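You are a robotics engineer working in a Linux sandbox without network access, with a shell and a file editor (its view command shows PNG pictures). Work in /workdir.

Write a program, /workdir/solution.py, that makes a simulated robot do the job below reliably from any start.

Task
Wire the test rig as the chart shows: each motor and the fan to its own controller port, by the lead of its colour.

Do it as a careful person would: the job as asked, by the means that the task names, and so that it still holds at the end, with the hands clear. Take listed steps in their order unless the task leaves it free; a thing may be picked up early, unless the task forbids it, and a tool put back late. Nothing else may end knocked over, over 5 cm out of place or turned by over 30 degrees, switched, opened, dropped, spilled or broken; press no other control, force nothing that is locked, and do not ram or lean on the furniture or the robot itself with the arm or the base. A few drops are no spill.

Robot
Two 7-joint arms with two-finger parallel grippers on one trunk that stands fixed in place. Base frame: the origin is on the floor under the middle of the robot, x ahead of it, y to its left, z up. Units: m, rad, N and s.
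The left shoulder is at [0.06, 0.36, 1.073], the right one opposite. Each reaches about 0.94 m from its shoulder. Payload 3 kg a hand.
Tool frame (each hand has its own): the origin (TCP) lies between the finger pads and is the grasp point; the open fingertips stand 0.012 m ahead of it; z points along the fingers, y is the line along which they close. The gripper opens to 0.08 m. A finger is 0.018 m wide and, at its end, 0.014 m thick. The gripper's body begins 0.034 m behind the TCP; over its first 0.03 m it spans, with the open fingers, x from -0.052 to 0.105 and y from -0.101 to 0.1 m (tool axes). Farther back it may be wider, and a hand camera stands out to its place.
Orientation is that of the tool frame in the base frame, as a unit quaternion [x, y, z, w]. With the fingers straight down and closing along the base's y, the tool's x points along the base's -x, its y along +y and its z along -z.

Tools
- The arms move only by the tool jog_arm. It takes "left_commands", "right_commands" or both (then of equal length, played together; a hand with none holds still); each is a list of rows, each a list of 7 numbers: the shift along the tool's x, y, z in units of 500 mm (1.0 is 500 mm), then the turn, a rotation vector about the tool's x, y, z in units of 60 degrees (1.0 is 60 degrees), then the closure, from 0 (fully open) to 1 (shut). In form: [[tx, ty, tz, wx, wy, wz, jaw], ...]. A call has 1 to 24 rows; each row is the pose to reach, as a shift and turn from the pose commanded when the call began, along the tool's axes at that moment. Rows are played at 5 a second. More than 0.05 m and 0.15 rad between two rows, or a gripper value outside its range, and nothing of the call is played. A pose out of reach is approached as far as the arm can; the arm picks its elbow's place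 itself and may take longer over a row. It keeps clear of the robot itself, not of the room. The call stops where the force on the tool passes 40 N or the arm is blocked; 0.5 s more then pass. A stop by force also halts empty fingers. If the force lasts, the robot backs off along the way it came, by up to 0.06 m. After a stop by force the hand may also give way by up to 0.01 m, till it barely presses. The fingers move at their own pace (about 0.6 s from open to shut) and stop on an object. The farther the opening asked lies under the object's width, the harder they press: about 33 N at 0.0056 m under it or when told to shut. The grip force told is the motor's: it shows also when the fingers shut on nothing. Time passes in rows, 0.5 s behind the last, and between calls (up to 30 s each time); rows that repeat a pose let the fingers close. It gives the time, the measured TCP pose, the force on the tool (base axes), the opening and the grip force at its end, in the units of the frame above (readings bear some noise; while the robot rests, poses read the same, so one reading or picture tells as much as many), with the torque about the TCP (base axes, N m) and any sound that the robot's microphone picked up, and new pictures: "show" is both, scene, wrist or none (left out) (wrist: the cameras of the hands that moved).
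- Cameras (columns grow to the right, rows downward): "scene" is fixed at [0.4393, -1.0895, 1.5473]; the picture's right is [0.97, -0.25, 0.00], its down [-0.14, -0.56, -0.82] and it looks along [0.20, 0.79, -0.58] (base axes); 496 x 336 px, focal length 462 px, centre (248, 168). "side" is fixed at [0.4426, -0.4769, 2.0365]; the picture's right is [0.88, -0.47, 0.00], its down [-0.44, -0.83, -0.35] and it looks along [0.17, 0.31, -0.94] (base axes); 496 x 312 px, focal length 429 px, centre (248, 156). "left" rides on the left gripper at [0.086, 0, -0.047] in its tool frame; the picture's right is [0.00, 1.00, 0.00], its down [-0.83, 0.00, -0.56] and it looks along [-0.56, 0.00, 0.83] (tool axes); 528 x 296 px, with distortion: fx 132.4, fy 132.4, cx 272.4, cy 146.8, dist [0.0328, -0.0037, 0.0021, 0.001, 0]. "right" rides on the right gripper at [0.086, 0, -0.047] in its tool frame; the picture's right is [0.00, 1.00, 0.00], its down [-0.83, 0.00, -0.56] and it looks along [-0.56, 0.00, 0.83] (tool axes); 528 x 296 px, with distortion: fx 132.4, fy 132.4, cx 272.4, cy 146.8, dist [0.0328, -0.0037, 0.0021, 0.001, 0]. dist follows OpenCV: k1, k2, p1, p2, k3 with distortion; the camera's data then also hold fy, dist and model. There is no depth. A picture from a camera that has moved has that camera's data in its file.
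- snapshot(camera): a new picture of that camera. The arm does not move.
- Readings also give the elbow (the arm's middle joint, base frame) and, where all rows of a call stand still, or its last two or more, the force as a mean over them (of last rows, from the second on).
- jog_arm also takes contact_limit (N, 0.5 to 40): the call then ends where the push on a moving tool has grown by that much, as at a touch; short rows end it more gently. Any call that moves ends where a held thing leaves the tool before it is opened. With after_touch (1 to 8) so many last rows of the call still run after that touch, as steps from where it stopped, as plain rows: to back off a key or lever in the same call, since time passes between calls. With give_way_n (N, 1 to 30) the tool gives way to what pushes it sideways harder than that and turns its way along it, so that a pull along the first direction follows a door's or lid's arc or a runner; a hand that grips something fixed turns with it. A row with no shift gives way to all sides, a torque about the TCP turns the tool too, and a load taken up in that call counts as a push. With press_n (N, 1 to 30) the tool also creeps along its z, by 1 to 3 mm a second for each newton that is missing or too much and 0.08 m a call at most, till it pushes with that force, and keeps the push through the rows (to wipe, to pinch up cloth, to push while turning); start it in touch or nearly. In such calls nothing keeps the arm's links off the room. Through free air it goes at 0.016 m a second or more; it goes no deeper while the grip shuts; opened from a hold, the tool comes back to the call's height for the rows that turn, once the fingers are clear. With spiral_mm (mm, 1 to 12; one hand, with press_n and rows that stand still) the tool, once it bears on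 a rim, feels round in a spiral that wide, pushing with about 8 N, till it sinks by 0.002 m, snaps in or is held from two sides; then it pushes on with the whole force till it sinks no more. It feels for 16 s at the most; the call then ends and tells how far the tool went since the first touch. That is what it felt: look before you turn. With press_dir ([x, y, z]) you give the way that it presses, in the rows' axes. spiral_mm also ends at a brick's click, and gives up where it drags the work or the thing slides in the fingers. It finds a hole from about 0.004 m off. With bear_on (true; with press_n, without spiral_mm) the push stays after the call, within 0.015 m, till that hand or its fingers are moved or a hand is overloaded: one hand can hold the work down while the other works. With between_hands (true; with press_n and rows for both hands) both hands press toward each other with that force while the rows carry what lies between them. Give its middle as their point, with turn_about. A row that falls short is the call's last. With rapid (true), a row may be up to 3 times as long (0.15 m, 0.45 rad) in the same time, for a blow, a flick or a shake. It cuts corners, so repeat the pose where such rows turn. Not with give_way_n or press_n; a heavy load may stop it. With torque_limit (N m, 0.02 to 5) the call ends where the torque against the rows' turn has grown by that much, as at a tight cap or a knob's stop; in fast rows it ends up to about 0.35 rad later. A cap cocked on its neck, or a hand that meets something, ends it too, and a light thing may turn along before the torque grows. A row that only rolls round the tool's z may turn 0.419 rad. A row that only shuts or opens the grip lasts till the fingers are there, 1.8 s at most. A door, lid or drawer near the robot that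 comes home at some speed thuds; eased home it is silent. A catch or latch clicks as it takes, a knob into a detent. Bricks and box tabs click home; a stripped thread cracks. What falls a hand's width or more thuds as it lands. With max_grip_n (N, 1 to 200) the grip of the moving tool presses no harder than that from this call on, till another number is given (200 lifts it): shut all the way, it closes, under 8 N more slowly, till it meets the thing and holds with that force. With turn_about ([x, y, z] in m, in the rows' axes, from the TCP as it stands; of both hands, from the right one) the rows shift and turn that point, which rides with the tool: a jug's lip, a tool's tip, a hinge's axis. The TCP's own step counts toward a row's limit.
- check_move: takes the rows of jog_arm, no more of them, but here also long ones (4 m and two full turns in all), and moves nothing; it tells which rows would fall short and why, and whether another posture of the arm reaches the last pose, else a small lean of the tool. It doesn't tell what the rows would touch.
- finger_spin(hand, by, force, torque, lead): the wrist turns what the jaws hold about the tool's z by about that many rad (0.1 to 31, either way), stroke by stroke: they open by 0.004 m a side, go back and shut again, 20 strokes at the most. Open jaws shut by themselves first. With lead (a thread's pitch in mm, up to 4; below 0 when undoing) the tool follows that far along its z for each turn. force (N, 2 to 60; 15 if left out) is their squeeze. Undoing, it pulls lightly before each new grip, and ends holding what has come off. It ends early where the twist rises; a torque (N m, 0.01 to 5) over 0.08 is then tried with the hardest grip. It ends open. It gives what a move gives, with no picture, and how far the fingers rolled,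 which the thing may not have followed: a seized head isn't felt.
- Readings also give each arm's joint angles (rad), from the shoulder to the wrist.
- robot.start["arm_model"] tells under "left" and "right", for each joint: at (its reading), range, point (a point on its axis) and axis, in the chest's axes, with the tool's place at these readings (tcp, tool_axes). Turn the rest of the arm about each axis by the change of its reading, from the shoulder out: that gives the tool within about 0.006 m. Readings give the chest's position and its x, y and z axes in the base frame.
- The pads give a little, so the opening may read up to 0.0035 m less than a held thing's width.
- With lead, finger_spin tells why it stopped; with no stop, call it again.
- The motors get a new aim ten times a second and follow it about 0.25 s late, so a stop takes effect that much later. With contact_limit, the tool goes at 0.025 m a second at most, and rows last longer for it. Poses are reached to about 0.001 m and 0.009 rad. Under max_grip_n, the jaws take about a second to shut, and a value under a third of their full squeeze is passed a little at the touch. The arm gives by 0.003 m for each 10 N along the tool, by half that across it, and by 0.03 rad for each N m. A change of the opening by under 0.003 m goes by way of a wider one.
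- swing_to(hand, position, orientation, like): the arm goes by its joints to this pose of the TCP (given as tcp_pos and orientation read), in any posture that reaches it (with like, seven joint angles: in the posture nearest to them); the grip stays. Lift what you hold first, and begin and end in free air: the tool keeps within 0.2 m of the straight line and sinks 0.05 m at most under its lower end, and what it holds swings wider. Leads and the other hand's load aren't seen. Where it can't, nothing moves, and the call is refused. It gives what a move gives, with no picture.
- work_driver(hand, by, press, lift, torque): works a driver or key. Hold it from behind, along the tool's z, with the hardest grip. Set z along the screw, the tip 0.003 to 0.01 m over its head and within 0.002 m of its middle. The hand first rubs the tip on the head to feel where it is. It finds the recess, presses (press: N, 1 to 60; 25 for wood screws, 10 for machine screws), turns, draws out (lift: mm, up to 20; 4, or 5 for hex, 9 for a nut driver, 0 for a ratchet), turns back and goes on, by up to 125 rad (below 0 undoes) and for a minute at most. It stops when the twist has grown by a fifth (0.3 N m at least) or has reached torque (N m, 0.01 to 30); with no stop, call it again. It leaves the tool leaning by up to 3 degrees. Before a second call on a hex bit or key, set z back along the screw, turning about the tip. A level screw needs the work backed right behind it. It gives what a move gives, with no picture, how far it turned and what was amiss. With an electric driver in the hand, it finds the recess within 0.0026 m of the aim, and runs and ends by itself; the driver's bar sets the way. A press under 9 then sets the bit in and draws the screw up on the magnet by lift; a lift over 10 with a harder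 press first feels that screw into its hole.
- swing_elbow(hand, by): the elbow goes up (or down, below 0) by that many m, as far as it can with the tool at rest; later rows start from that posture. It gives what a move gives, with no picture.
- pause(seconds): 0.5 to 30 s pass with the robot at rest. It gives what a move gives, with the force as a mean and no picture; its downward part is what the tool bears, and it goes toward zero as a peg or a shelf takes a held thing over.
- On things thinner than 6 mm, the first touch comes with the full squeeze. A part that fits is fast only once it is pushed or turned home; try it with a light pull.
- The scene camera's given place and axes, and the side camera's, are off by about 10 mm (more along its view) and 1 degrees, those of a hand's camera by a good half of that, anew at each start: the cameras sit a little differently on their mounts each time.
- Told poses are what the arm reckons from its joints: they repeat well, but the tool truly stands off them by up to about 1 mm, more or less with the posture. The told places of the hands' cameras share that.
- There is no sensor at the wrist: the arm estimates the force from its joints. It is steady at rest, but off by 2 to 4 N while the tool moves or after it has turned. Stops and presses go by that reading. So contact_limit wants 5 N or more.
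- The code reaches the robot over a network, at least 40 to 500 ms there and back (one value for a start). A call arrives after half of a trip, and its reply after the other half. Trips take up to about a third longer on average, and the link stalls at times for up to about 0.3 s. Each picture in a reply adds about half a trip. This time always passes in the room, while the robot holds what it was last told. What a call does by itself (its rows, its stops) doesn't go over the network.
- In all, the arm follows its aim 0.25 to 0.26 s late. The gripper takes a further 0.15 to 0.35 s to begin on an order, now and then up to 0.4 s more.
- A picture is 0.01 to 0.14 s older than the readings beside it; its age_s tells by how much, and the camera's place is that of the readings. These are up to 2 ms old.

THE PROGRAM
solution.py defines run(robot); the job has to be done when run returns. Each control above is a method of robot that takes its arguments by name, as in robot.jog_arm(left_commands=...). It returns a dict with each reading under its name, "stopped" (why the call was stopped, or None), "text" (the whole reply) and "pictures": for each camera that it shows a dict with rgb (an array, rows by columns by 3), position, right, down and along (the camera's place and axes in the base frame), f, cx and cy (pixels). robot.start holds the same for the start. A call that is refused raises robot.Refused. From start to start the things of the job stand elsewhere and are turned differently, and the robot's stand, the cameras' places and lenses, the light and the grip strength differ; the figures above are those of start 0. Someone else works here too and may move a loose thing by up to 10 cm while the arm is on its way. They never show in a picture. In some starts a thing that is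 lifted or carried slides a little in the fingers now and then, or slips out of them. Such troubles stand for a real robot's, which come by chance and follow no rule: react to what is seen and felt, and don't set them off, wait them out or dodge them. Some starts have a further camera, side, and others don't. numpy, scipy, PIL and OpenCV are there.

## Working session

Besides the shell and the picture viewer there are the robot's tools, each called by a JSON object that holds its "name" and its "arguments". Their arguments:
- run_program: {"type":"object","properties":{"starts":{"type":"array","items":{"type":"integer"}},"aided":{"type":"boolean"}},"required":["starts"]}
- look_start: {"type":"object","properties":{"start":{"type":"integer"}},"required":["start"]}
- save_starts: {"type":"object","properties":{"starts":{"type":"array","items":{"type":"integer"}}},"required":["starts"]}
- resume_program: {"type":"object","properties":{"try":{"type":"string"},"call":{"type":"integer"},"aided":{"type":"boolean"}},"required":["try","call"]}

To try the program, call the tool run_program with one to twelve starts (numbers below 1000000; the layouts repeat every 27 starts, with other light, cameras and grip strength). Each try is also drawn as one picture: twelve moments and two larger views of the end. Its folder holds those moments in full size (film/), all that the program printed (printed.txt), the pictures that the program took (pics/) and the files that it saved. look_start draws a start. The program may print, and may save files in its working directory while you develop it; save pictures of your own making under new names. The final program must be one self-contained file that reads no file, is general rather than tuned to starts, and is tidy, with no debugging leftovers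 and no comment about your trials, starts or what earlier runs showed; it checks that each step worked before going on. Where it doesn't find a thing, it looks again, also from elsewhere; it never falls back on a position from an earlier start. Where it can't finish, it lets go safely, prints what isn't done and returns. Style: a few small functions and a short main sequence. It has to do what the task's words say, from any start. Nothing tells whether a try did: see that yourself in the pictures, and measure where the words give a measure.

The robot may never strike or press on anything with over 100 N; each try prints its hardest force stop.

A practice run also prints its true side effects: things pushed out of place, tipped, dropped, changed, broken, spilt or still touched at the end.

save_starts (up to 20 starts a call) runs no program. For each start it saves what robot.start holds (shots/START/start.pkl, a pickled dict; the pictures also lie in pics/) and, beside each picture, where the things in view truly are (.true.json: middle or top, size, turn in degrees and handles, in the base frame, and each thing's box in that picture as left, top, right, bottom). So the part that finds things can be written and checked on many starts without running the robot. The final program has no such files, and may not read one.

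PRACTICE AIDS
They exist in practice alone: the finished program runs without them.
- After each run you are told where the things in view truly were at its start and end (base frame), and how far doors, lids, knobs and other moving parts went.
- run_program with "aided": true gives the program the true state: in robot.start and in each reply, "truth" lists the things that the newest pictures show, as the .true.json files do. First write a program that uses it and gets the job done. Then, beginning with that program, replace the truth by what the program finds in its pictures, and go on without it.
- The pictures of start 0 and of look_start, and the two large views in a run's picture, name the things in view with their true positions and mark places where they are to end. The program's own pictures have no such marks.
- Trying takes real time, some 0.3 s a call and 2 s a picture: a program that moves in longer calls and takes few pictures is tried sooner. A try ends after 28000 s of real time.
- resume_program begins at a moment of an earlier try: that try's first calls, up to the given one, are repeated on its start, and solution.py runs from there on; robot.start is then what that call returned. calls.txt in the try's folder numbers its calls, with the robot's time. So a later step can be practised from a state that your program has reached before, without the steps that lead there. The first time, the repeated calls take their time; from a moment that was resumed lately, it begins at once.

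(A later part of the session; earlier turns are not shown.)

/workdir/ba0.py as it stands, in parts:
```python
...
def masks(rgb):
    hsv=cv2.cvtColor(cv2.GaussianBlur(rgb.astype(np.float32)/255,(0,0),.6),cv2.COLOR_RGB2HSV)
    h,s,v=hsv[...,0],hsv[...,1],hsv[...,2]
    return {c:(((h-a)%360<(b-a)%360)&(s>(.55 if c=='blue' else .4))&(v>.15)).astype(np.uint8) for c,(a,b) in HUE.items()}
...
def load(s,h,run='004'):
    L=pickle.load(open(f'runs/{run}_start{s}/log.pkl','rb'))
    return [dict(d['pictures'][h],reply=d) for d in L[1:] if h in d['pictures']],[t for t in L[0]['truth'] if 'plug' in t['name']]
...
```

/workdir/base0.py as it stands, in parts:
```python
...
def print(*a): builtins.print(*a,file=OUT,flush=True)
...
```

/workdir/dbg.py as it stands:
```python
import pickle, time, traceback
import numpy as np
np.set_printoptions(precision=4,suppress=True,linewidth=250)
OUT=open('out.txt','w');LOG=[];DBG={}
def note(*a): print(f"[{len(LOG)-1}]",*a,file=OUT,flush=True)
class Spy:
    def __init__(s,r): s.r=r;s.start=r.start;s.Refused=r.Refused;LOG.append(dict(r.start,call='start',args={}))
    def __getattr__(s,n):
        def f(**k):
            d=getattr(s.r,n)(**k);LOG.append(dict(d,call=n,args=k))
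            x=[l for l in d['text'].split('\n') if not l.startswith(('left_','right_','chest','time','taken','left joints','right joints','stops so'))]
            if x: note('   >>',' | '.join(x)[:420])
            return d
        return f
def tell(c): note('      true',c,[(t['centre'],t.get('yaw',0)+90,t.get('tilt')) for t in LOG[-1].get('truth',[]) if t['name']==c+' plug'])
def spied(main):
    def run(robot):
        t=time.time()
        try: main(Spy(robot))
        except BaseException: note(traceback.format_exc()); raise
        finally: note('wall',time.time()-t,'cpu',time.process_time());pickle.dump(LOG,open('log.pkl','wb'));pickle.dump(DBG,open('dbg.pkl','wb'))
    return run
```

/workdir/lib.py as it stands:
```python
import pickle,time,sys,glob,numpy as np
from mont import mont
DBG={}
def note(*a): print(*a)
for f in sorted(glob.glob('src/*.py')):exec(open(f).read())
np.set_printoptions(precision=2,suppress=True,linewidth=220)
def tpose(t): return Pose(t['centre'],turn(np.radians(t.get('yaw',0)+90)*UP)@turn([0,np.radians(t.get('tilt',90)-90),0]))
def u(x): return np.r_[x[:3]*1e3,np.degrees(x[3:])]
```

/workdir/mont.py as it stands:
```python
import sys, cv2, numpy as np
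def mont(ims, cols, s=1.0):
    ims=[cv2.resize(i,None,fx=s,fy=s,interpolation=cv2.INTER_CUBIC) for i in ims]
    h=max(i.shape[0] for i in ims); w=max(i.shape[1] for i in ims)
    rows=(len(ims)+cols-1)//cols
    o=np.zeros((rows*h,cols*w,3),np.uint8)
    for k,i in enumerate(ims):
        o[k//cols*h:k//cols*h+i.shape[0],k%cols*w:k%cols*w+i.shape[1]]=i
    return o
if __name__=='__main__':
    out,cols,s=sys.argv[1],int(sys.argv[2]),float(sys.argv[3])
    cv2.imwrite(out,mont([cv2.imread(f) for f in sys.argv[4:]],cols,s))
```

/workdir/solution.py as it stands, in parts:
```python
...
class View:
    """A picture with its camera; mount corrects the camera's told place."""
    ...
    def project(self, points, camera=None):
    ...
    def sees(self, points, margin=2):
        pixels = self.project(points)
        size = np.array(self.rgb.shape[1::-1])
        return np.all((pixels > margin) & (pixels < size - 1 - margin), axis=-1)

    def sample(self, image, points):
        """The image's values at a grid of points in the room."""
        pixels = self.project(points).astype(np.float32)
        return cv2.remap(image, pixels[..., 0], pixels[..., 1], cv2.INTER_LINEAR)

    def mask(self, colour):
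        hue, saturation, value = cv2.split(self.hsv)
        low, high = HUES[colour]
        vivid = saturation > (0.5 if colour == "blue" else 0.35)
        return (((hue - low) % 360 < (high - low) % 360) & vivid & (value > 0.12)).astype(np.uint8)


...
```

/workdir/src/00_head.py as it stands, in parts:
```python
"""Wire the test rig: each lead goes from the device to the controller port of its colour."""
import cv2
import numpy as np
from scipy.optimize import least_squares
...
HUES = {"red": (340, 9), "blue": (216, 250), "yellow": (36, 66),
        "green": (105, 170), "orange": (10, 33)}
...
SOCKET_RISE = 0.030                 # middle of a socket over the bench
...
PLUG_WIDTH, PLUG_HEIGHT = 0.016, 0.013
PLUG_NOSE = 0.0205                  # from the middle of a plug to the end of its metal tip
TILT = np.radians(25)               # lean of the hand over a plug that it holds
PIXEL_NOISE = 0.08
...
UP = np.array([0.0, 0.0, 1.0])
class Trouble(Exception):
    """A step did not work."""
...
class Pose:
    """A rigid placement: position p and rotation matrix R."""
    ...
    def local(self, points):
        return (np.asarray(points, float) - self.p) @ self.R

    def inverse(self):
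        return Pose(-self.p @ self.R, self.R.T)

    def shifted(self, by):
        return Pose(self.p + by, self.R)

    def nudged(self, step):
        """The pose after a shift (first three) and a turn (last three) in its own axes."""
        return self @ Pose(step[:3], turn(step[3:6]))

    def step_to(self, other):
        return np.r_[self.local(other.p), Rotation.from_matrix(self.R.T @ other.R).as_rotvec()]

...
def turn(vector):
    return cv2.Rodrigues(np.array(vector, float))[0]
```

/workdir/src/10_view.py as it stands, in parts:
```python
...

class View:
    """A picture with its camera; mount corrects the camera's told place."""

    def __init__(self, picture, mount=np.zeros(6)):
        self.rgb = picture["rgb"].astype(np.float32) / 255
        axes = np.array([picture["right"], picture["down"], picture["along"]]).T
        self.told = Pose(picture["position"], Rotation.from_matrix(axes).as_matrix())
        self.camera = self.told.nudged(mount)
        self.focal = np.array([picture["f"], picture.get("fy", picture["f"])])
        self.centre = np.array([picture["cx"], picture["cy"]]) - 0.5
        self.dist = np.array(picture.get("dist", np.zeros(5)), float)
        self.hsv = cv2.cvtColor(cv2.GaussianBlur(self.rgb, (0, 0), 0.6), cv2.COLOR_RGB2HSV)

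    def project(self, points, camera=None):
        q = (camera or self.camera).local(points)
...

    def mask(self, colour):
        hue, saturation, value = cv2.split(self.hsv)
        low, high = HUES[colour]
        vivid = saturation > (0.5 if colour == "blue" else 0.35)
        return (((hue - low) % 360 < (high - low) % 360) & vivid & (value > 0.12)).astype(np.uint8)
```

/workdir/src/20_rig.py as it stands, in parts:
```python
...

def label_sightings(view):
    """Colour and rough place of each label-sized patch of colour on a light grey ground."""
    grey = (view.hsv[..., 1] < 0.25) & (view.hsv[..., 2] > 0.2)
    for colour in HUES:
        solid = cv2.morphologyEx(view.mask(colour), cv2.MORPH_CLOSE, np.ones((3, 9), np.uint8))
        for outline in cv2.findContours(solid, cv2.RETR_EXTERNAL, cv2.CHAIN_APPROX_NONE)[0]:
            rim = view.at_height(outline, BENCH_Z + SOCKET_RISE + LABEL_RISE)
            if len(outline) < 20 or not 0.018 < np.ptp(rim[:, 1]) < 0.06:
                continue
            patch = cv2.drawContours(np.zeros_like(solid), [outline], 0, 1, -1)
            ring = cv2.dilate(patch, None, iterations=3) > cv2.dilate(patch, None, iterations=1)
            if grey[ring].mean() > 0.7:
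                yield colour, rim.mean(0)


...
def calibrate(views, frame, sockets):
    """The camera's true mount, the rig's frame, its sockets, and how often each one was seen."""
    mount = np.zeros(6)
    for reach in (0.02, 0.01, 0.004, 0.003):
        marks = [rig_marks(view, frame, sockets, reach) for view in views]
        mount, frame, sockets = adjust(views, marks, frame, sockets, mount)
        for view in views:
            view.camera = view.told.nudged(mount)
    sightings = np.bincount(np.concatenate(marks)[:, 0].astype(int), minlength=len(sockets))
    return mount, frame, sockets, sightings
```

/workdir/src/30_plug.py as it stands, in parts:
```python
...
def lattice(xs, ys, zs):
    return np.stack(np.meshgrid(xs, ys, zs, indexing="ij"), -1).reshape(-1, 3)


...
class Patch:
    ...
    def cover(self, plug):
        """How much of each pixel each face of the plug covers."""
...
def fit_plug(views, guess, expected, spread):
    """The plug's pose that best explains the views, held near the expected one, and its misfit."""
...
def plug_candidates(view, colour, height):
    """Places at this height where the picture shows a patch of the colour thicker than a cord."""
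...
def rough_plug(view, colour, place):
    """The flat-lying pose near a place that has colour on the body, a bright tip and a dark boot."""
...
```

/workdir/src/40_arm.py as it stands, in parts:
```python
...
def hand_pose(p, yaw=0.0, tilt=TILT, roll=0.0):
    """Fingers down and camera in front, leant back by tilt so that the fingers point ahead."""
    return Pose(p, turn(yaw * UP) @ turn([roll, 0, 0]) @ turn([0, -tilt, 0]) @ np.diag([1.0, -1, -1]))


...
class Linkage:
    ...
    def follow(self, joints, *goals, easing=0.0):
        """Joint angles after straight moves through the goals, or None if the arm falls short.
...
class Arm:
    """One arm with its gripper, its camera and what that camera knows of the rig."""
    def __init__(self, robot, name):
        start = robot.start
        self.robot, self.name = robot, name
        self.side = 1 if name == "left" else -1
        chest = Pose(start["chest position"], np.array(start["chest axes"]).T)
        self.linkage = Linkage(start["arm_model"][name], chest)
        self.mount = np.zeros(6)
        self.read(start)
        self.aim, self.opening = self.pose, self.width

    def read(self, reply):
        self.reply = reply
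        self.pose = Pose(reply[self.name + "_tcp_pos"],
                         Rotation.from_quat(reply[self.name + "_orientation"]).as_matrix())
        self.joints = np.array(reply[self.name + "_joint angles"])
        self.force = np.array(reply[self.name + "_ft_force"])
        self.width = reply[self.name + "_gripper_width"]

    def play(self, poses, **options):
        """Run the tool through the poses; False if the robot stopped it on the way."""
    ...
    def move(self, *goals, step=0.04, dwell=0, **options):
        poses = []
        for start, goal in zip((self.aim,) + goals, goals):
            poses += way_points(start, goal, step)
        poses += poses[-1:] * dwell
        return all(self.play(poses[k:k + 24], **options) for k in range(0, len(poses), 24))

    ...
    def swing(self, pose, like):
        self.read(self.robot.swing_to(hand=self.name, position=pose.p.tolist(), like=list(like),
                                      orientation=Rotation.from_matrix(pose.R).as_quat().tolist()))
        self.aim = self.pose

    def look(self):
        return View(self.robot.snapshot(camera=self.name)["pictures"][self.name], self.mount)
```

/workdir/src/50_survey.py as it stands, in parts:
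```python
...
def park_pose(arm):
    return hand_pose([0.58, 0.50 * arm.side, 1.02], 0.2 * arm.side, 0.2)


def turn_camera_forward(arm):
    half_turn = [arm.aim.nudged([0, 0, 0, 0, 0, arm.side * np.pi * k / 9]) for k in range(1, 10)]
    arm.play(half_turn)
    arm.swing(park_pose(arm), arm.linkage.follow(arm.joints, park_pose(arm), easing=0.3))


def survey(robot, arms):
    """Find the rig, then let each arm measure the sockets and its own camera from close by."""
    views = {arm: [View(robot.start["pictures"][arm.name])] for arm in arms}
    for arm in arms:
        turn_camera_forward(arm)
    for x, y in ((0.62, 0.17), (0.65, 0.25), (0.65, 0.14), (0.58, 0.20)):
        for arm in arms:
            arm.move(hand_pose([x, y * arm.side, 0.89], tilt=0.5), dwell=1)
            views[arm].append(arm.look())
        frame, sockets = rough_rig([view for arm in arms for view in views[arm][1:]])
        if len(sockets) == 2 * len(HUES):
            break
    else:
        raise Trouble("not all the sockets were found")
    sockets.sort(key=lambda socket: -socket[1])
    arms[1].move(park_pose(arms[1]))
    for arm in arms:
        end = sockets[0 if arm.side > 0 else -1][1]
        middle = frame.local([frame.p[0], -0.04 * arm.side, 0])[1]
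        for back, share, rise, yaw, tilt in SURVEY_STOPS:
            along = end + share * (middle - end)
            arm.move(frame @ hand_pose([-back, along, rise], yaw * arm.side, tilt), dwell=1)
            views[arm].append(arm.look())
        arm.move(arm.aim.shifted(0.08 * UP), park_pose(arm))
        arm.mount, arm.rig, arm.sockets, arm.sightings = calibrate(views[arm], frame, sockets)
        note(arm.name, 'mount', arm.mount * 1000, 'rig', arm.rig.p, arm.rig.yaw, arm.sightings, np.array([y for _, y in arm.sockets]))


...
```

View /workdir/v/lay.png

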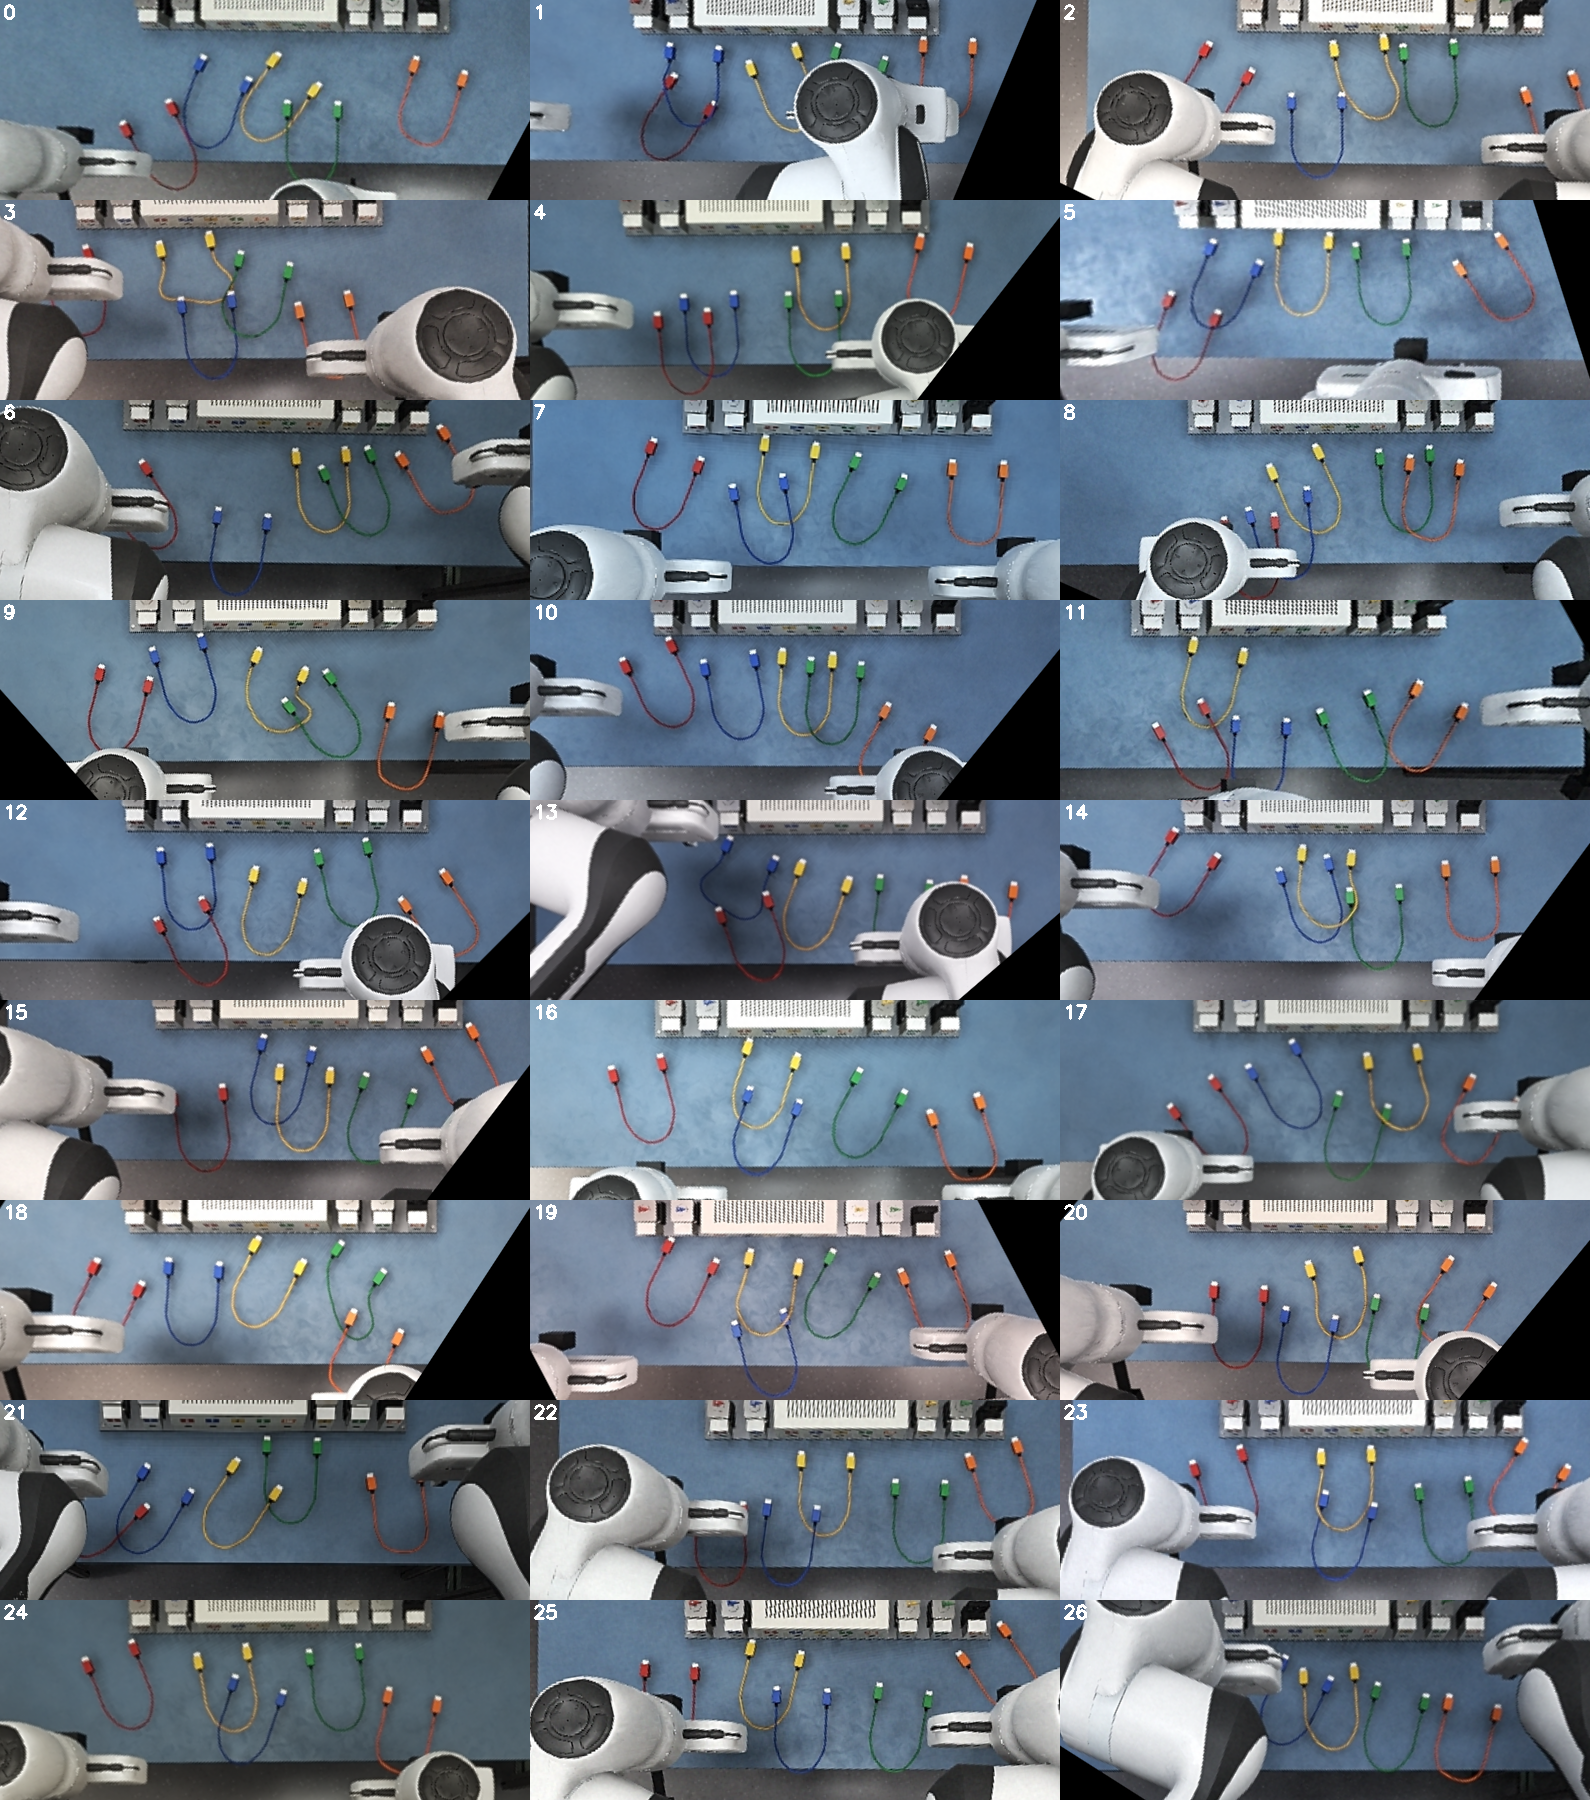

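```bash
cd /workdir && python - <<'E'
import re
s=open('src/00_head.py').read()
s=s.replace('''import cv2
''','''from itertools import product

import cv2
''')
s=s.replace('''TILT = np''','''CORD_LENGTH = 0.30
LIFT = np.array([0.0, 0.0, 0.05])   # a plug is carried this far over the bench
TILT = np''')
open('src/00_head.py','w').write(s)

s=open('src/20_rig.py').read()
s=s.replace('''def label_sightings''','''class Rig:
    """The row of sockets, numbered from the left, as one arm has measured it."""

    def __init__(self, frame, sockets, sightings):
        self.frame = frame
        self.colours = [colour for colour, _ in sockets]
        self.along = np.array([along for _, along in sockets])
        self.known = sightings >= 5
        self.seats = [frame @ Pose([-0.0125, along, 0]) for along in self.along]
        self.rest_z = frame.p[2] - SOCKET_RISE + PLUG_HEIGHT / 2

    def hits(self, points, filled, margin=0.0):
        """Which points lie in the rig, in the plugs that fill its sockets, or behind it at the chart."""
        depth, along, rise = np.moveaxis(self.frame.local(points) + [margin, 0, -margin], -1, 0)
        abreast = (along < self.along[0] + 0.025 + margin) & (along > self.along[-1] - 0.025 - margin)
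        hit = abreast & (depth > 0) & (rise < np.where(depth < 0.025, 0.046, 0.062)) | (depth > 0.09)
        for number in filled:
            hit |= (abs(along - self.along[number]) < 0.009 + margin) & (depth > -0.033) & (abs(rise) < 0.008)
        return hit


def label_sightings''')
s=s.replace('''"""The camera's true mount, the rig's frame, its sockets, and how often each one was seen."""''','''"""The camera's true mount and the rig as that camera sees it."""''')
s=s.replace("return mount, frame, sockets, sightings","return mount, Rig(frame, sockets, sightings)")
open('src/20_rig.py','w').write(s)

s=open('src/50_survey.py').read()
s=s.replace("arm.mount, arm.rig, arm.sockets, arm.sightings = calibrate","arm.mount, arm.rig = calibrate")
s=re.sub(r"        note\(.*\n","        note(arm.name, 'mount', arm.mount * 1000, 'rig', arm.rig.frame.p, arm.rig.frame.yaw, arm.rig.known * 1, arm.rig.along + arm.rig.frame.p[1])\n",s)
s=s.replace('''def turn_camera_forward''','''def watch_pose(arm, x=0.63, y=0.17):
    return hand_pose([x, y * arm.side, 0.89], tilt=0.35)


def turn_camera_forward''')
s=s.replace('''easing=0.3))
''','''easing=0.3))
    arm.posture = arm.linkage.follow(arm.joints, watch_pose(arm), easing=0.3)
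''')
open('src/50_survey.py','w').write(s)

s=open('src/40_arm.py').read()
s=s.replace('''        self.mount = np.zeros(6)
''','''        self.mount, self.rig, self.posture = np.zeros(6), None, None
        self.heard = ""
''')
s=s.replace('''        self.force = np.array(reply[self.name + "_ft_force"])
''','''        self.force = np.array(reply[self.name + "_ft_force"])
        self.heard += "".join(line for line in reply["text"].splitlines() if line.startswith("heard"))
''')
open('src/40_arm.py','w').write(s)
E
cat > src/60_find.py <<'E'
# ---------------------------------------------------------------- finding the leads

FLAT = np.array([0.01, 0.01, 0.0003, 0.01, 0.01, 0.5])      # leeway of a plug that lies on the bench
PROPPED = np.array([0.01, 0.01, 0.005, 0.05, 0.3, 0.5])     # of one that may rest on a cord
HELD = np.array([0.003, 0.002, 0.001, 0.01, 0.08, 0.03])    # of one between the fingers


def loose_plugs(view, rig, filled, colour):
    """Score and pose of each plug of the colour that the view shows on the bench."""
    for place in plug_candidates(view, colour, rig.rest_z):
        if not rig.hits(np.linspace(place, view.camera.p, 80), filled).any():
            pose, score = rough_plug(view, colour, place)
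            if score > 1.25:
                yield score - np.linalg.norm(place - view.camera.p), pose


def best_plugs(sightings, count):
    poses = []
    for _, pose in sorted(sightings, key=lambda sighting: -sighting[0]):
        if all(np.linalg.norm(pose.p - other.p) > 0.015 for other in poses):
            poses.append(pose)
    return poses[:count]


def filled_sockets(views, rig):
    """The sockets that show a plug of their colour."""
    top = lattice([-0.008, -0.004, 0], [-0.004, 0, 0.004], [0.005])[None]
    return {number for number, (colour, seat) in enumerate(zip(rig.colours, rig.seats)) for view in views
            if abs(view.camera.p[1] - seat.p[1]) < 0.3
            and view.sample(view.mask(colour), seat.place(top)).mean() > 0.8}


def cords_at(view, points, colours=HUES):
    """Whether the view shows one of these colours at each point of a grid."""
    return view.sample(np.max([view.mask(colour) for colour in colours], 0), points)


def covering(view, colour, plug):
    """The share of the plug's top that other leads cover."""
    top = lattice(np.arange(-0.012, 0.02, 0.001), np.arange(-0.008, 0.0081, 0.001), [0.008])
    return cords_at(view, plug.place(top)[None], set(HUES) - {colour}).mean()


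def inspect_plug(arm, filled, colour, plug):
    """Measure a plug from close by; the last view looks straight down on it."""
    views = []
    for offset in ([-0.095, 0.03 * arm.side, 0.06], [-0.058, 0, 0.055]):
        arm.move(hand_pose(plug.p + offset), dwell=2)
        views.append(arm.look())
        near = [(score, pose) for score, pose in loose_plugs(views[-1], arm.rig, (), colour)
                if np.linalg.norm(pose.p - plug.p) < 0.025]
        if not near:
            raise Trouble(f"the {colour} plug is no longer there")
        plug, = best_plugs(near, 1)
    fitted, misfit = fit_plug(views, plug, plug, PROPPED)
    note('   free fit', show(fitted), misfit)
    if abs(fitted.R[2, 0]) < 0.08 and fitted.p[2] < plug.p[2] + 0.0025:
        fitted, misfit = fit_plug(views, plug, plug, FLAT)
    note('   fit', show(fitted), misfit, 'cover', covering(views[-1], colour, fitted), 'err', err(colour, fitted))
    return fitted, views[-1]


E
cat > src/70_plan.py <<'E'
# ---------------------------------------------------------------- planning

FINGERTIPS = lattice([-0.009, 0.009], [-0.025, -0.011, 0.011, 0.025], [0.012])
HAND = np.concatenate([FINGERTIPS, lattice([-0.01, 0.01], [-0.03, -0.02, -0.01, 0.01, 0.02, 0.03], [0, -0.015]),
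                       lattice([-0.021, 0, 0.021], np.linspace(-0.102, 0.102, 21), [-0.034, -0.05]),
                       lattice([-0.052], [-0.03, 0, 0.03], [-0.05]),
                       lattice([0.065, 0.105], [-0.022, 0.022], [-0.036])])


def grip_pose(yaw=0.0, tilt=TILT, roll=0.0):
    """The hand in the frame of the plug, its fingertips just over any cord that lies on the bench."""
    hand = hand_pose(turn(yaw * UP) @ [-0.0095 * np.sin(tilt), 0, 0], yaw, tilt, roll)
    return hand.shifted(((0.001 if roll else 0.004) - PLUG_HEIGHT / 2 - hand.place(FINGERTIPS)[:, 2].min()) * UP)


GRIP = grip_pose()      # the one grip that can put a plug in; the others only serve to lay it better
OTHER_GRIPS = [grip_pose(flip + skew, tilt, roll) for flip, skew, tilt, roll in sorted(
    product((0, np.pi), (0, -0.25, 0.25, -0.5, 0.5), (TILT, 0.2, 0), (0, -0.2, 0.2, -0.3, 0.3)),
    key=lambda g: 0.1 * g[0] + 1.5 * abs(g[1]) + 0.2 * abs(g[2] - TILT) + 2.5 * abs(g[3]))]


def can_visit(arm, joints, filled, *hands):
    """Whether the arm can come down to each of these poses in turn without touching the rig."""
    if any(arm.rig.hits(hand.place(HAND), filled, 0.003).any() for hand in hands):
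        return False
    path = [pose for hand in hands for pose in (hand.shifted(LIFT), hand, hand.shifted(LIFT))]
    return arm.linkage.follow(joints, *path) is not None


def cord_between(first, second):
    """Points along the cord of a lead whose plugs have these poses, and the length that it has to spare."""
    t = np.linspace(0, 1, 40)[:, None]
    weights = np.hstack([(1 - t) ** 3, 3 * t * (1 - t) ** 2, 3 * t * t * (1 - t), t ** 3])
    curves = [weights @ np.r_[first.place([[-PLUG_NOSE, 0, 0], [-reach, 0, 0]]),
                              second.place([[-reach, 0, 0], [-PLUG_NOSE, 0, 0]])]
              for reach in np.arange(0.08, 0.3, 0.01)]
    spare = CORD_LENGTH - np.linalg.norm(np.diff(curves, axis=1), axis=2).sum(1)
    return curves[abs(spare).argmin()], spare[0]


class Errand:
    """A loose plug, the socket that it belongs in and the pose of the lead's other plug."""

    def __init__(self, colour, plug, socket, partner):
        self.colour, self.plug, self.socket, self.partner = colour, plug, socket, partner


def errands_for(rig, filled, colour, plugs):
    """Pair the loose plugs of a lead with its empty sockets, left with left."""
    sockets = [number for number, label in enumerate(rig.colours) if label == colour]
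    empty = [number for number in sockets if number not in filled]
    plugs = sorted(plugs, key=lambda plug: -plug.p[1])
    ends = plugs + [rig.seats[number] for number in sockets if number in filled]
    return [Errand(colour, plug, socket, partner) for plug, socket, partner in zip(plugs, empty, ends[::-1])]


def burial(rig, errand, errands):
    """How badly the lead would come to lie over other loose plugs once this plug is in."""
    seat = rig.seats[errand.socket]
    cord = np.r_[[seat.p], cord_between(seat, errand.partner)[0]]
    total = 0
    for other in errands:
        if other is not errand:
            stretch = cord[:12] if other.colour == errand.colour else cord
            gap = np.linalg.norm((stretch - other.plug.p)[:, :2], axis=1).min()
            under_socket = np.linalg.norm(seat.local(other.plug.p)[:2] / [0.06, 0.045]) < 1
            total += np.exp(-(gap / 0.03) ** 2) + 4 * under_socket
    return total


def resting_places(rig, errand, views):
    """Free spots on the bench from which the plug can be taken to its socket, the best first."""
    room = lattice(np.arange(-0.035, 0.036, 0.003), np.arange(-0.03, 0.031, 0.003), [0.004])
    wanted = rig.seats[errand.socket].place([-0.07, 0, 0])
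    spots = []
    for back, aside in product(np.arange(0.065, 0.17, 0.015), np.arange(-0.15, 0.151, 0.015)):
        place = rig.frame.place([-back, rig.frame.local(errand.plug.p)[1] + aside, 0])
        spot = Pose([*place[:2], rig.rest_z + 0.001], rig.frame.R)
        points = spot.place(room)
        foreign = np.linalg.norm(points - errand.plug.p, axis=1) > 0.022
        clutter = np.mean([(cords_at(view, points[None]) * foreign).mean() for view in views])
        strain = max(0, -cord_between(spot, errand.partner)[1])
        crowding = max(0, 0.09 - np.linalg.norm(spot.p - errand.partner.p))
        way = np.linalg.norm(spot.p - wanted) + 0.5 * np.linalg.norm(spot.p - errand.plug.p)
        spots.append((1.5 * clutter + 3 * (strain + crowding) + way, spot))
    return [spot for _, spot in sorted(spots, key=lambda pair: pair[0])]


E
cat > src/80_hand.py <<'E'
# ---------------------------------------------------------------- handling a plug

def take(arm, plug, grip):
    """Come down over the plug with the fingers just wide enough for it, and shut them."""
    hand = plug @ grip
    arm.opening = 2 * abs(grip.local(BODY)[..., 1]).max() + 0.006
    arm.move(arm.aim.shifted(0.01 * UP), hand.shifted(LIFT), dwell=1)
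    arm.move(hand.shifted(0.025 * UP))
    arm.move(hand, step=0.005, dwell=1, contact_limit=9)
    note('   down', (arm.pose.p - hand.p) * 1e3, arm.force)
    if arm.pose.p[2] > hand.p[2] + 0.004:
        raise Trouble("something is in the fingers' way")
    arm.grip(0)
    note('   width', arm.width, arm.reply[arm.name + '_gripper_force'])
    if arm.width < 0.009:
        raise Trouble("the fingers shut on nothing")


def carry(arm, *goals):
    if not arm.move(*goals, step=0.02) or arm.width < 0.009:
        raise Trouble("the plug was lost or held back on the way")


def let_go(arm):
    arm.grip(max(arm.width, PLUG_WIDTH) + 0.008)
    arm.move(arm.aim.shifted(LIFT), step=0.02)


def lay_down(arm, hand):
    carry(arm, hand.shifted(LIFT), hand.shifted(0.02 * UP))
    arm.move(hand, step=0.005, contact_limit=9)
    let_go(arm)


def grip_seen(arm, colour):
    """The hand's pose in the frame of the plug that it holds, if that plug sits well enough to go in."""
    view = arm.look()
    expected = arm.pose @ GRIP.inverse()
    plug, misfit = fit_plug([view], expected, expected, HELD)
    slip = expected.step_to(plug)
    note('   in hand', u(slip), misfit, 'true', -err(colour, expected), 'cover', covering(view, colour, plug), arm.width)
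    if arm.width > PLUG_WIDTH + 0.0003 or np.linalg.norm(slip[:3]) > 0.005 or abs(slip[3:]).max() > 0.2:
        return None
    return Pose(slip[:3] * [1, 0, 1], turn(slip[3:] * [0, 1, 0])).inverse() @ GRIP


def push_home(arm, seat):
    """Feel the plug into its socket, and try with a light pull whether it has latched."""
    ahead = seat.R[:, 0]
    t0 = arm.reply['time_s']  # DBG
    arm.play([arm.aim] * 3, press_n=20, spiral_mm=5, press_dir=(ahead @ arm.aim.R).tolist())
    pushed = arm.pose
    clicked = "snap" in arm.reply["text"]
    note('   pushed', arm.reply['time_s'] - t0, (pushed.p - (seat @ GRIP).p) * 1e3, arm.force)
    arm.move(pushed.shifted(-0.0025 * ahead), dwell=2)
    holds = (pushed.p - arm.pose.p) @ ahead < 0.001
    note('   pull', (pushed.p - arm.pose.p) * 1e3, arm.force, clicked, holds)
    arm.move(pushed)
    return clicked and holds


def plug_in(arm, errand):
    """Take the held plug to its socket; False if it is still in the hand afterwards."""
    seat = arm.rig.seats[errand.socket]
    ahead = seat.R[:, 0]
    over = (seat @ GRIP).shifted(0.028 * UP - 0.025 * ahead)
    carry(arm, arm.aim.shifted(LIFT), over, over)
    grip = grip_seen(arm, errand.colour)
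    if grip is None:
        return False
    hand = seat @ grip
    arm.move(hand.shifted(0.002 * UP - 0.016 * ahead), hand.shifted(-0.011 * ahead), step=0.005, contact_limit=9)
    if push_home(arm, seat):
        let_go(arm)
        return True
    carry(arm, arm.aim.shifted(-0.012 * ahead), over)
    return False


E
cat > src/90_job.py <<'E'
# ---------------------------------------------------------------- the job

class Job:
    """What is known of the wiring so far, and the choice of the next thing to do."""

    def __init__(self, arms):
        self.arms, self.rig = arms, arms[1].rig
        self.filled, self.views, self.errands, self.setbacks = set(), [], [], []

    def look_over(self):
        """Find the filled sockets and the loose plugs, from further places while one is missing."""
        self.views, sightings = [], {colour: [] for colour in HUES}
        for x, y in ((0.63, 0.17), (0.56, 0.20), (0.66, 0.14), (0.62, 0.36)):
            for arm in self.arms:
                arm.move(watch_pose(arm, x, y), dwell=1)
                self.views.append(arm.look())
            self.filled = filled_sockets(self.views, self.rig)
            self.errands = []
            for colour in HUES:
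                for view in self.views[-2:]:
                    sightings[colour] += loose_plugs(view, self.rig, self.filled, colour)
                count = 2 - sum(self.rig.colours[number] == colour for number in self.filled)
                self.errands += errands_for(self.rig, self.filled, colour, best_plugs(sightings[colour], count))
            note('LOOK filled', sorted(self.filled), [(e.colour[0], e.socket, show(e.plug, 1)) for e in self.errands]); audit(self.errands)
            if len(self.errands) + len(self.filled) == len(self.rig.seats):
                break

    def cost(self, errand):
        """Plugs near the rig go first, unless they are covered or their cord would cover others."""
        seat = self.rig.seats[errand.socket]
        view = min(self.views, key=lambda view: np.linalg.norm(view.camera.p - errand.plug.p))
        depth = -self.rig.frame.local(errand.plug.p)[0]
        strain = max(0, -cord_between(seat, errand.partner)[1])
        return (10 * depth + 10 * strain + 1.5 * burial(self.rig, errand, self.errands)
                + 10 * covering(view, errand.colour, errand.plug) + 0.5 * self.setbacks.count(errand.socket))

    def can_finish(self, arm, joints, errand):
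        seat = arm.rig.seats[errand.socket]
        return arm.rig.known[errand.socket] and can_visit(arm, joints, self.filled, errand.plug @ GRIP,
                                                          seat.nudged([-0.002, 0, 0, 0, 0, 0]) @ GRIP)

    def way_to_lay(self, arm, joints, errand):
        """A grip and a spot by which the arm can lay the plug down better, or None."""
        spots = resting_places(arm.rig, errand, self.views)
        for grip in OTHER_GRIPS:
            if can_visit(arm, joints, self.filled, errand.plug @ grip):
                for spot, share in product(spots[:1] + spots[5:40:10], (0.15, 0.5)):
                    spot = spot.nudged([0, 0, 0, 0, 0, share * errand.plug.yaw])
                    if can_visit(arm, joints, self.filled, errand.plug @ grip, spot @ grip):
                        return grip, spot
        return None

    def choose(self):
        for errand in sorted(self.errands, key=self.cost):
            middle = errand.plug.p[1] + self.rig.seats[errand.socket].p[1]
            arms = sorted(self.arms, key=lambda arm: -arm.side * middle)
            for able, arm in product((self.can_finish, self.way_to_lay), arms):
                if able(arm, arm.posture, errand):
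                    return arm, errand
        raise Trouble("no loose plug can be reached")

    def attend(self, arm, errand):
        """Put the plug in, or else lay it down where that can be done next time."""
        errand.plug, view = inspect_plug(arm, self.filled, errand.colour, errand.plug)
        if burial(self.rig, errand, self.errands) < 4 and self.can_finish(arm, arm.joints, errand):
            take(arm, errand.plug, GRIP)
            if not plug_in(arm, errand):
                note('   NOT IN')
                lay_down(arm, resting_places(arm.rig, errand, self.views)[0] @ GRIP)
            return
        way = self.way_to_lay(arm, arm.joints, errand)
        if way is None:
            raise Trouble(f"the {errand.colour} plug cannot be gripped")
        grip, spot = way
        note('   STAGE', u(GRIP.step_to(grip)), show(spot), burial(self.rig, errand, self.errands))
        take(arm, errand.plug, grip)
        carry(arm, arm.aim.shifted(LIFT))
        lay_down(arm, spot @ grip)

    def step(self):
        arm, errand = self.choose()
        note('STEP', arm.name, errand.colour, errand.socket, 't', arm.reply['time_s'], [(e.socket, round(float(self.cost(e)), 1)) for e in self.errands])
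        self.setbacks.append(errand.socket)
        for other in set(self.arms) - {arm}:
            other.move(park_pose(other))
        try:
            self.attend(arm, errand)
        except Trouble as trouble:
            note('   TROUBLE', trouble)
            let_go(arm)
        tell(errand.colour)
        arm.move(arm.aim.shifted(0.03 * UP), watch_pose(arm))
        if abs(arm.joints - arm.posture).max() > 0.15:
            arm.swing(watch_pose(arm), arm.posture)


@spied
def run(robot):
    arms = [Arm(robot, "left"), Arm(robot, "right")]
    survey(robot, arms)
    job = Job(arms)
    DBG['cal'] = {a.name: (a.mount, a.rig.frame.p, a.rig.frame.R, a.rig.colours, a.rig.along, a.rig.known) for a in arms}
    for _ in range(18):
        job.look_over()
        if not job.errands:
            break
        job.step()
    note('END', sorted(job.filled))
E
cat >> dbg.py <<'E'
np.set_printoptions(precision=3,suppress=True,linewidth=250,legacy='1.25')
def u(x): return np.round(np.r_[x[:3]*1e3,np.degrees(x[3:])],1)
def show(P,short=0): return '%.3f %.3f %d'%(*P.p[:2],np.degrees(P.yaw)) if short else '(%.4f %.4f %.4f yaw %.1f up %.1f)'%(*P.p,np.degrees(P.yaw),np.degrees(P.R[2,0]))
def tpose(t): return Pose(t['centre'],turn(np.radians(t.get('yaw',0)+90)*UP)@turn([0,np.radians(t.get('tilt',90)-90),0]))
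def truths(c,back=1): return [tpose(t) for d in LOG[-back:] for t in d.get('truth',[]) if t['name']==c+' plug']
def err(c,P,back=1):
    T=truths(c,back)
    return u(min(T,key=lambda T:np.linalg.norm(T.p-P.p)).step_to(P)) if T else np.zeros(6)
def audit(errands):
    for e in errands:
        x=err(e.colour,e.plug,3)
        if abs(x[:3]).max()>6 or abs(x[5])>15: note('   BADFIND',e.colour,show(e.plug,1),x)
E
python -c "import numpy;print(numpy.__version__)"
cat > mk.sh <<'E'
#!/bin/bash
cd /workdir; cat dbg.py src/*.py > solution.py; python -m py_compile solution.py
E
chmod +x mk.sh; ./mk.sh
cat > t_blue.py <<'E'
exec(open('lib.py').read())
CAL=pickle.load(open('cal.pkl','rb'))
for s in (0,8,10,13):
  L=pickle.load(open(f'runs/004_start{s}/log.pkl','rb'))
  for h in ('left','right'):
    V=[View(d['pictures'][h],CAL[s,h][0]) for d in L[3:] if h in d['pictures']]
    A=[];B=[]
    for t in L[0]['truth']:
      if t['name']!='blue plug':continue
      T=tpose(t)
      for v in V:
        if v.project(T.p)[1]<180 and v.sees(T.p,25):
          A.append(v.sample(v.hsv,T.place(lattice([-.006,0,.006],[-.003,0,.003],[.0065]))[None])[0].mean(0))
          B.append(np.median(v.sample(v.hsv,T.place(lattice([-.04,-.02,0],[-.04,-.03,.03,.04],[-.0065]))[None])[0],0))
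    if A:print(s,h,len(A),np.percentile(A,[0,50,100],axis=0).T.ravel(),'|',np.percentile(B,[0,50,100],axis=0).T.ravel())
E
python t_blue.py
```

```text
2.3.5Traceback (most recent call last):
  File "/workdir/t_blue.py", line 1, in <module>
    exec(open('lib.py').read())
    ~~~~^^^^^^^^^^^^^^^^^^^^^^^
  File "<string>", line 5, in <module>
  File "<string>", line 97, in <module>
NameError: name 'spied' is not defined
```

```bash
cd /workdir && sed -i 's/^DBG={}/DBG={}\nspied=lambda f:f/' lib.py && python t_blue.py
```

```text
0 left 14 [221.87 222.91 225.51   0.6    0.67   0.74   0.38   0.64   0.78] | [207.08 207.99 211.5    0.31   0.33   0.36   0.36   0.58   0.68]
0 right 8 [222.13 222.68 224.03   0.66   0.7    0.78   0.65   0.74   0.79] | [209.01 209.31 209.88   0.35   0.38   0.4    0.58   0.64   0.68]
8 left 5 [220.88 223.36 226.21   0.56   0.67   0.72   0.49   0.79   0.82] | [212.59 213.99 216.92   0.29   0.32   0.34   0.38   0.65   0.72]
8 right 3 [221.3  222.48 223.01   0.71   0.75   0.76   0.71   0.72   0.78] | [208.92 209.53 209.83   0.31   0.32   0.34   0.57   0.62   0.68]
10 left 22 [222.5  224.66 226.6    0.54   0.63   0.75   0.39   0.69   0.77] | [211.54 214.24 215.29   0.27   0.31   0.34   0.32   0.54   0.64]
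10 right 9 [220.95 221.76 223.13   0.53   0.62   0.71   0.81   0.85   0.91] | [209.64 210.53 214.6    0.26   0.3    0.32   0.72   0.76   0.82]
13 left 24 [219.12 223.26 227.51   0.42   0.64   0.77   0.54   0.8    1.  ] | [209.17 212.21 216.15   0.22   0.3    0.37   0.33   0.61   0.9 ]
13 right 13 [223.07 223.88 224.89   0.74   0.77   0.79   0.72   0.75   0.77] | [211.78 213.1  215.05   0.35   0.37   0.39   0.61   0.65   0.69]
```

```bash
cd /workdir && python - <<'E'
import re
s=open('src/10_view.py').read()
i=s.index('    def mask(self')
s=s[:i].rstrip('\n')+'\n\n\n'
s=s.replace('''        self.hsv = cv2.cvtColor(cv2.GaussianBlur(self.rgb, (0, 0), 0.6), cv2.COLOR_RGB2HSV)
''','''        self.hsv = cv2.cvtColor(cv2.GaussianBlur(self.rgb, (0, 0), 0.6), cv2.COLOR_RGB2HSV)
        self.masks = colour_masks(*cv2.split(self.hsv))
''')
s=s.replace('''class View:''','''def colour_masks(hue, saturation, value):
    """Where the picture has each lead's colour; blue must be more vivid than the blue bench around it."""
    bench = (abs(hue - 210) < 20) & (saturation > 0.12) & (value > 0.2)
    bench &= saturation < np.median(np.r_[saturation[bench], 0.35]) + 0.1
    share, total = (cv2.blur(np.float32(image), (61, 61)) for image in (bench, bench * saturation))
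    floors = {"blue": (total + 0.0035) / (share + 0.01) + 0.15}
    return {colour: np.uint8(((hue - low) % 360 < (high - low) % 360) & (value > 0.12)
                             & (saturation > floors.get(colour, 0.35)))
            for colour, (low, high) in HUES.items()}


class View:''')
open('src/10_view.py','w').write(s)
import glob
for f in glob.glob('src/*.py'):
    s=open(f).read();s=s.replace('view.mask(colour)','view.masks[colour]');open(f,'w').write(s)
E
python t_plug1.py | tail -8; ./mk.sh
```

```text
13 r y 2.42 0.10 0.09 0.09 [ 0.9  -0.62 -0.57] [-1.88 -1.01  0.02] [ 0.41 -0.2  -1.63 -0.54 -0.1  -0.39]
13 r y 2.36 0.16 0.15 0.16 [1.58 0.18 0.3 ] [-2.03  2.69 -3.9 ] [ 1.76  1.    0.45  7.62 -3.18 -0.65]
13 r g 2.25 0.15 0.17 0.15 [ 1.25 -0.25  0.93] [ 3.74  4.15 -6.53] [ 0.9  -1.04 -1.47  0.34 -0.18  0.51]
[-0.07  3.64  0.1   0.    0.    0.97] [ 1.03 19.02  0.    0.    0.    2.97]
[ 0.23  3.91 -0.04  0.11 -0.06 -0.03] [ 0.72 19.53  0.17  0.52  0.39  0.66]
[ 0.47  4.91 -1.13  1.75 -2.34  0.11] [ 1.1  19.79  3.21  4.48  4.76  1.66]
[ 0.27  4.2  -1.13  2.55 -0.51 -0.1 ] [ 0.74 19.54  0.93  4.21  1.82  0.53]
0.6180963325500488
```

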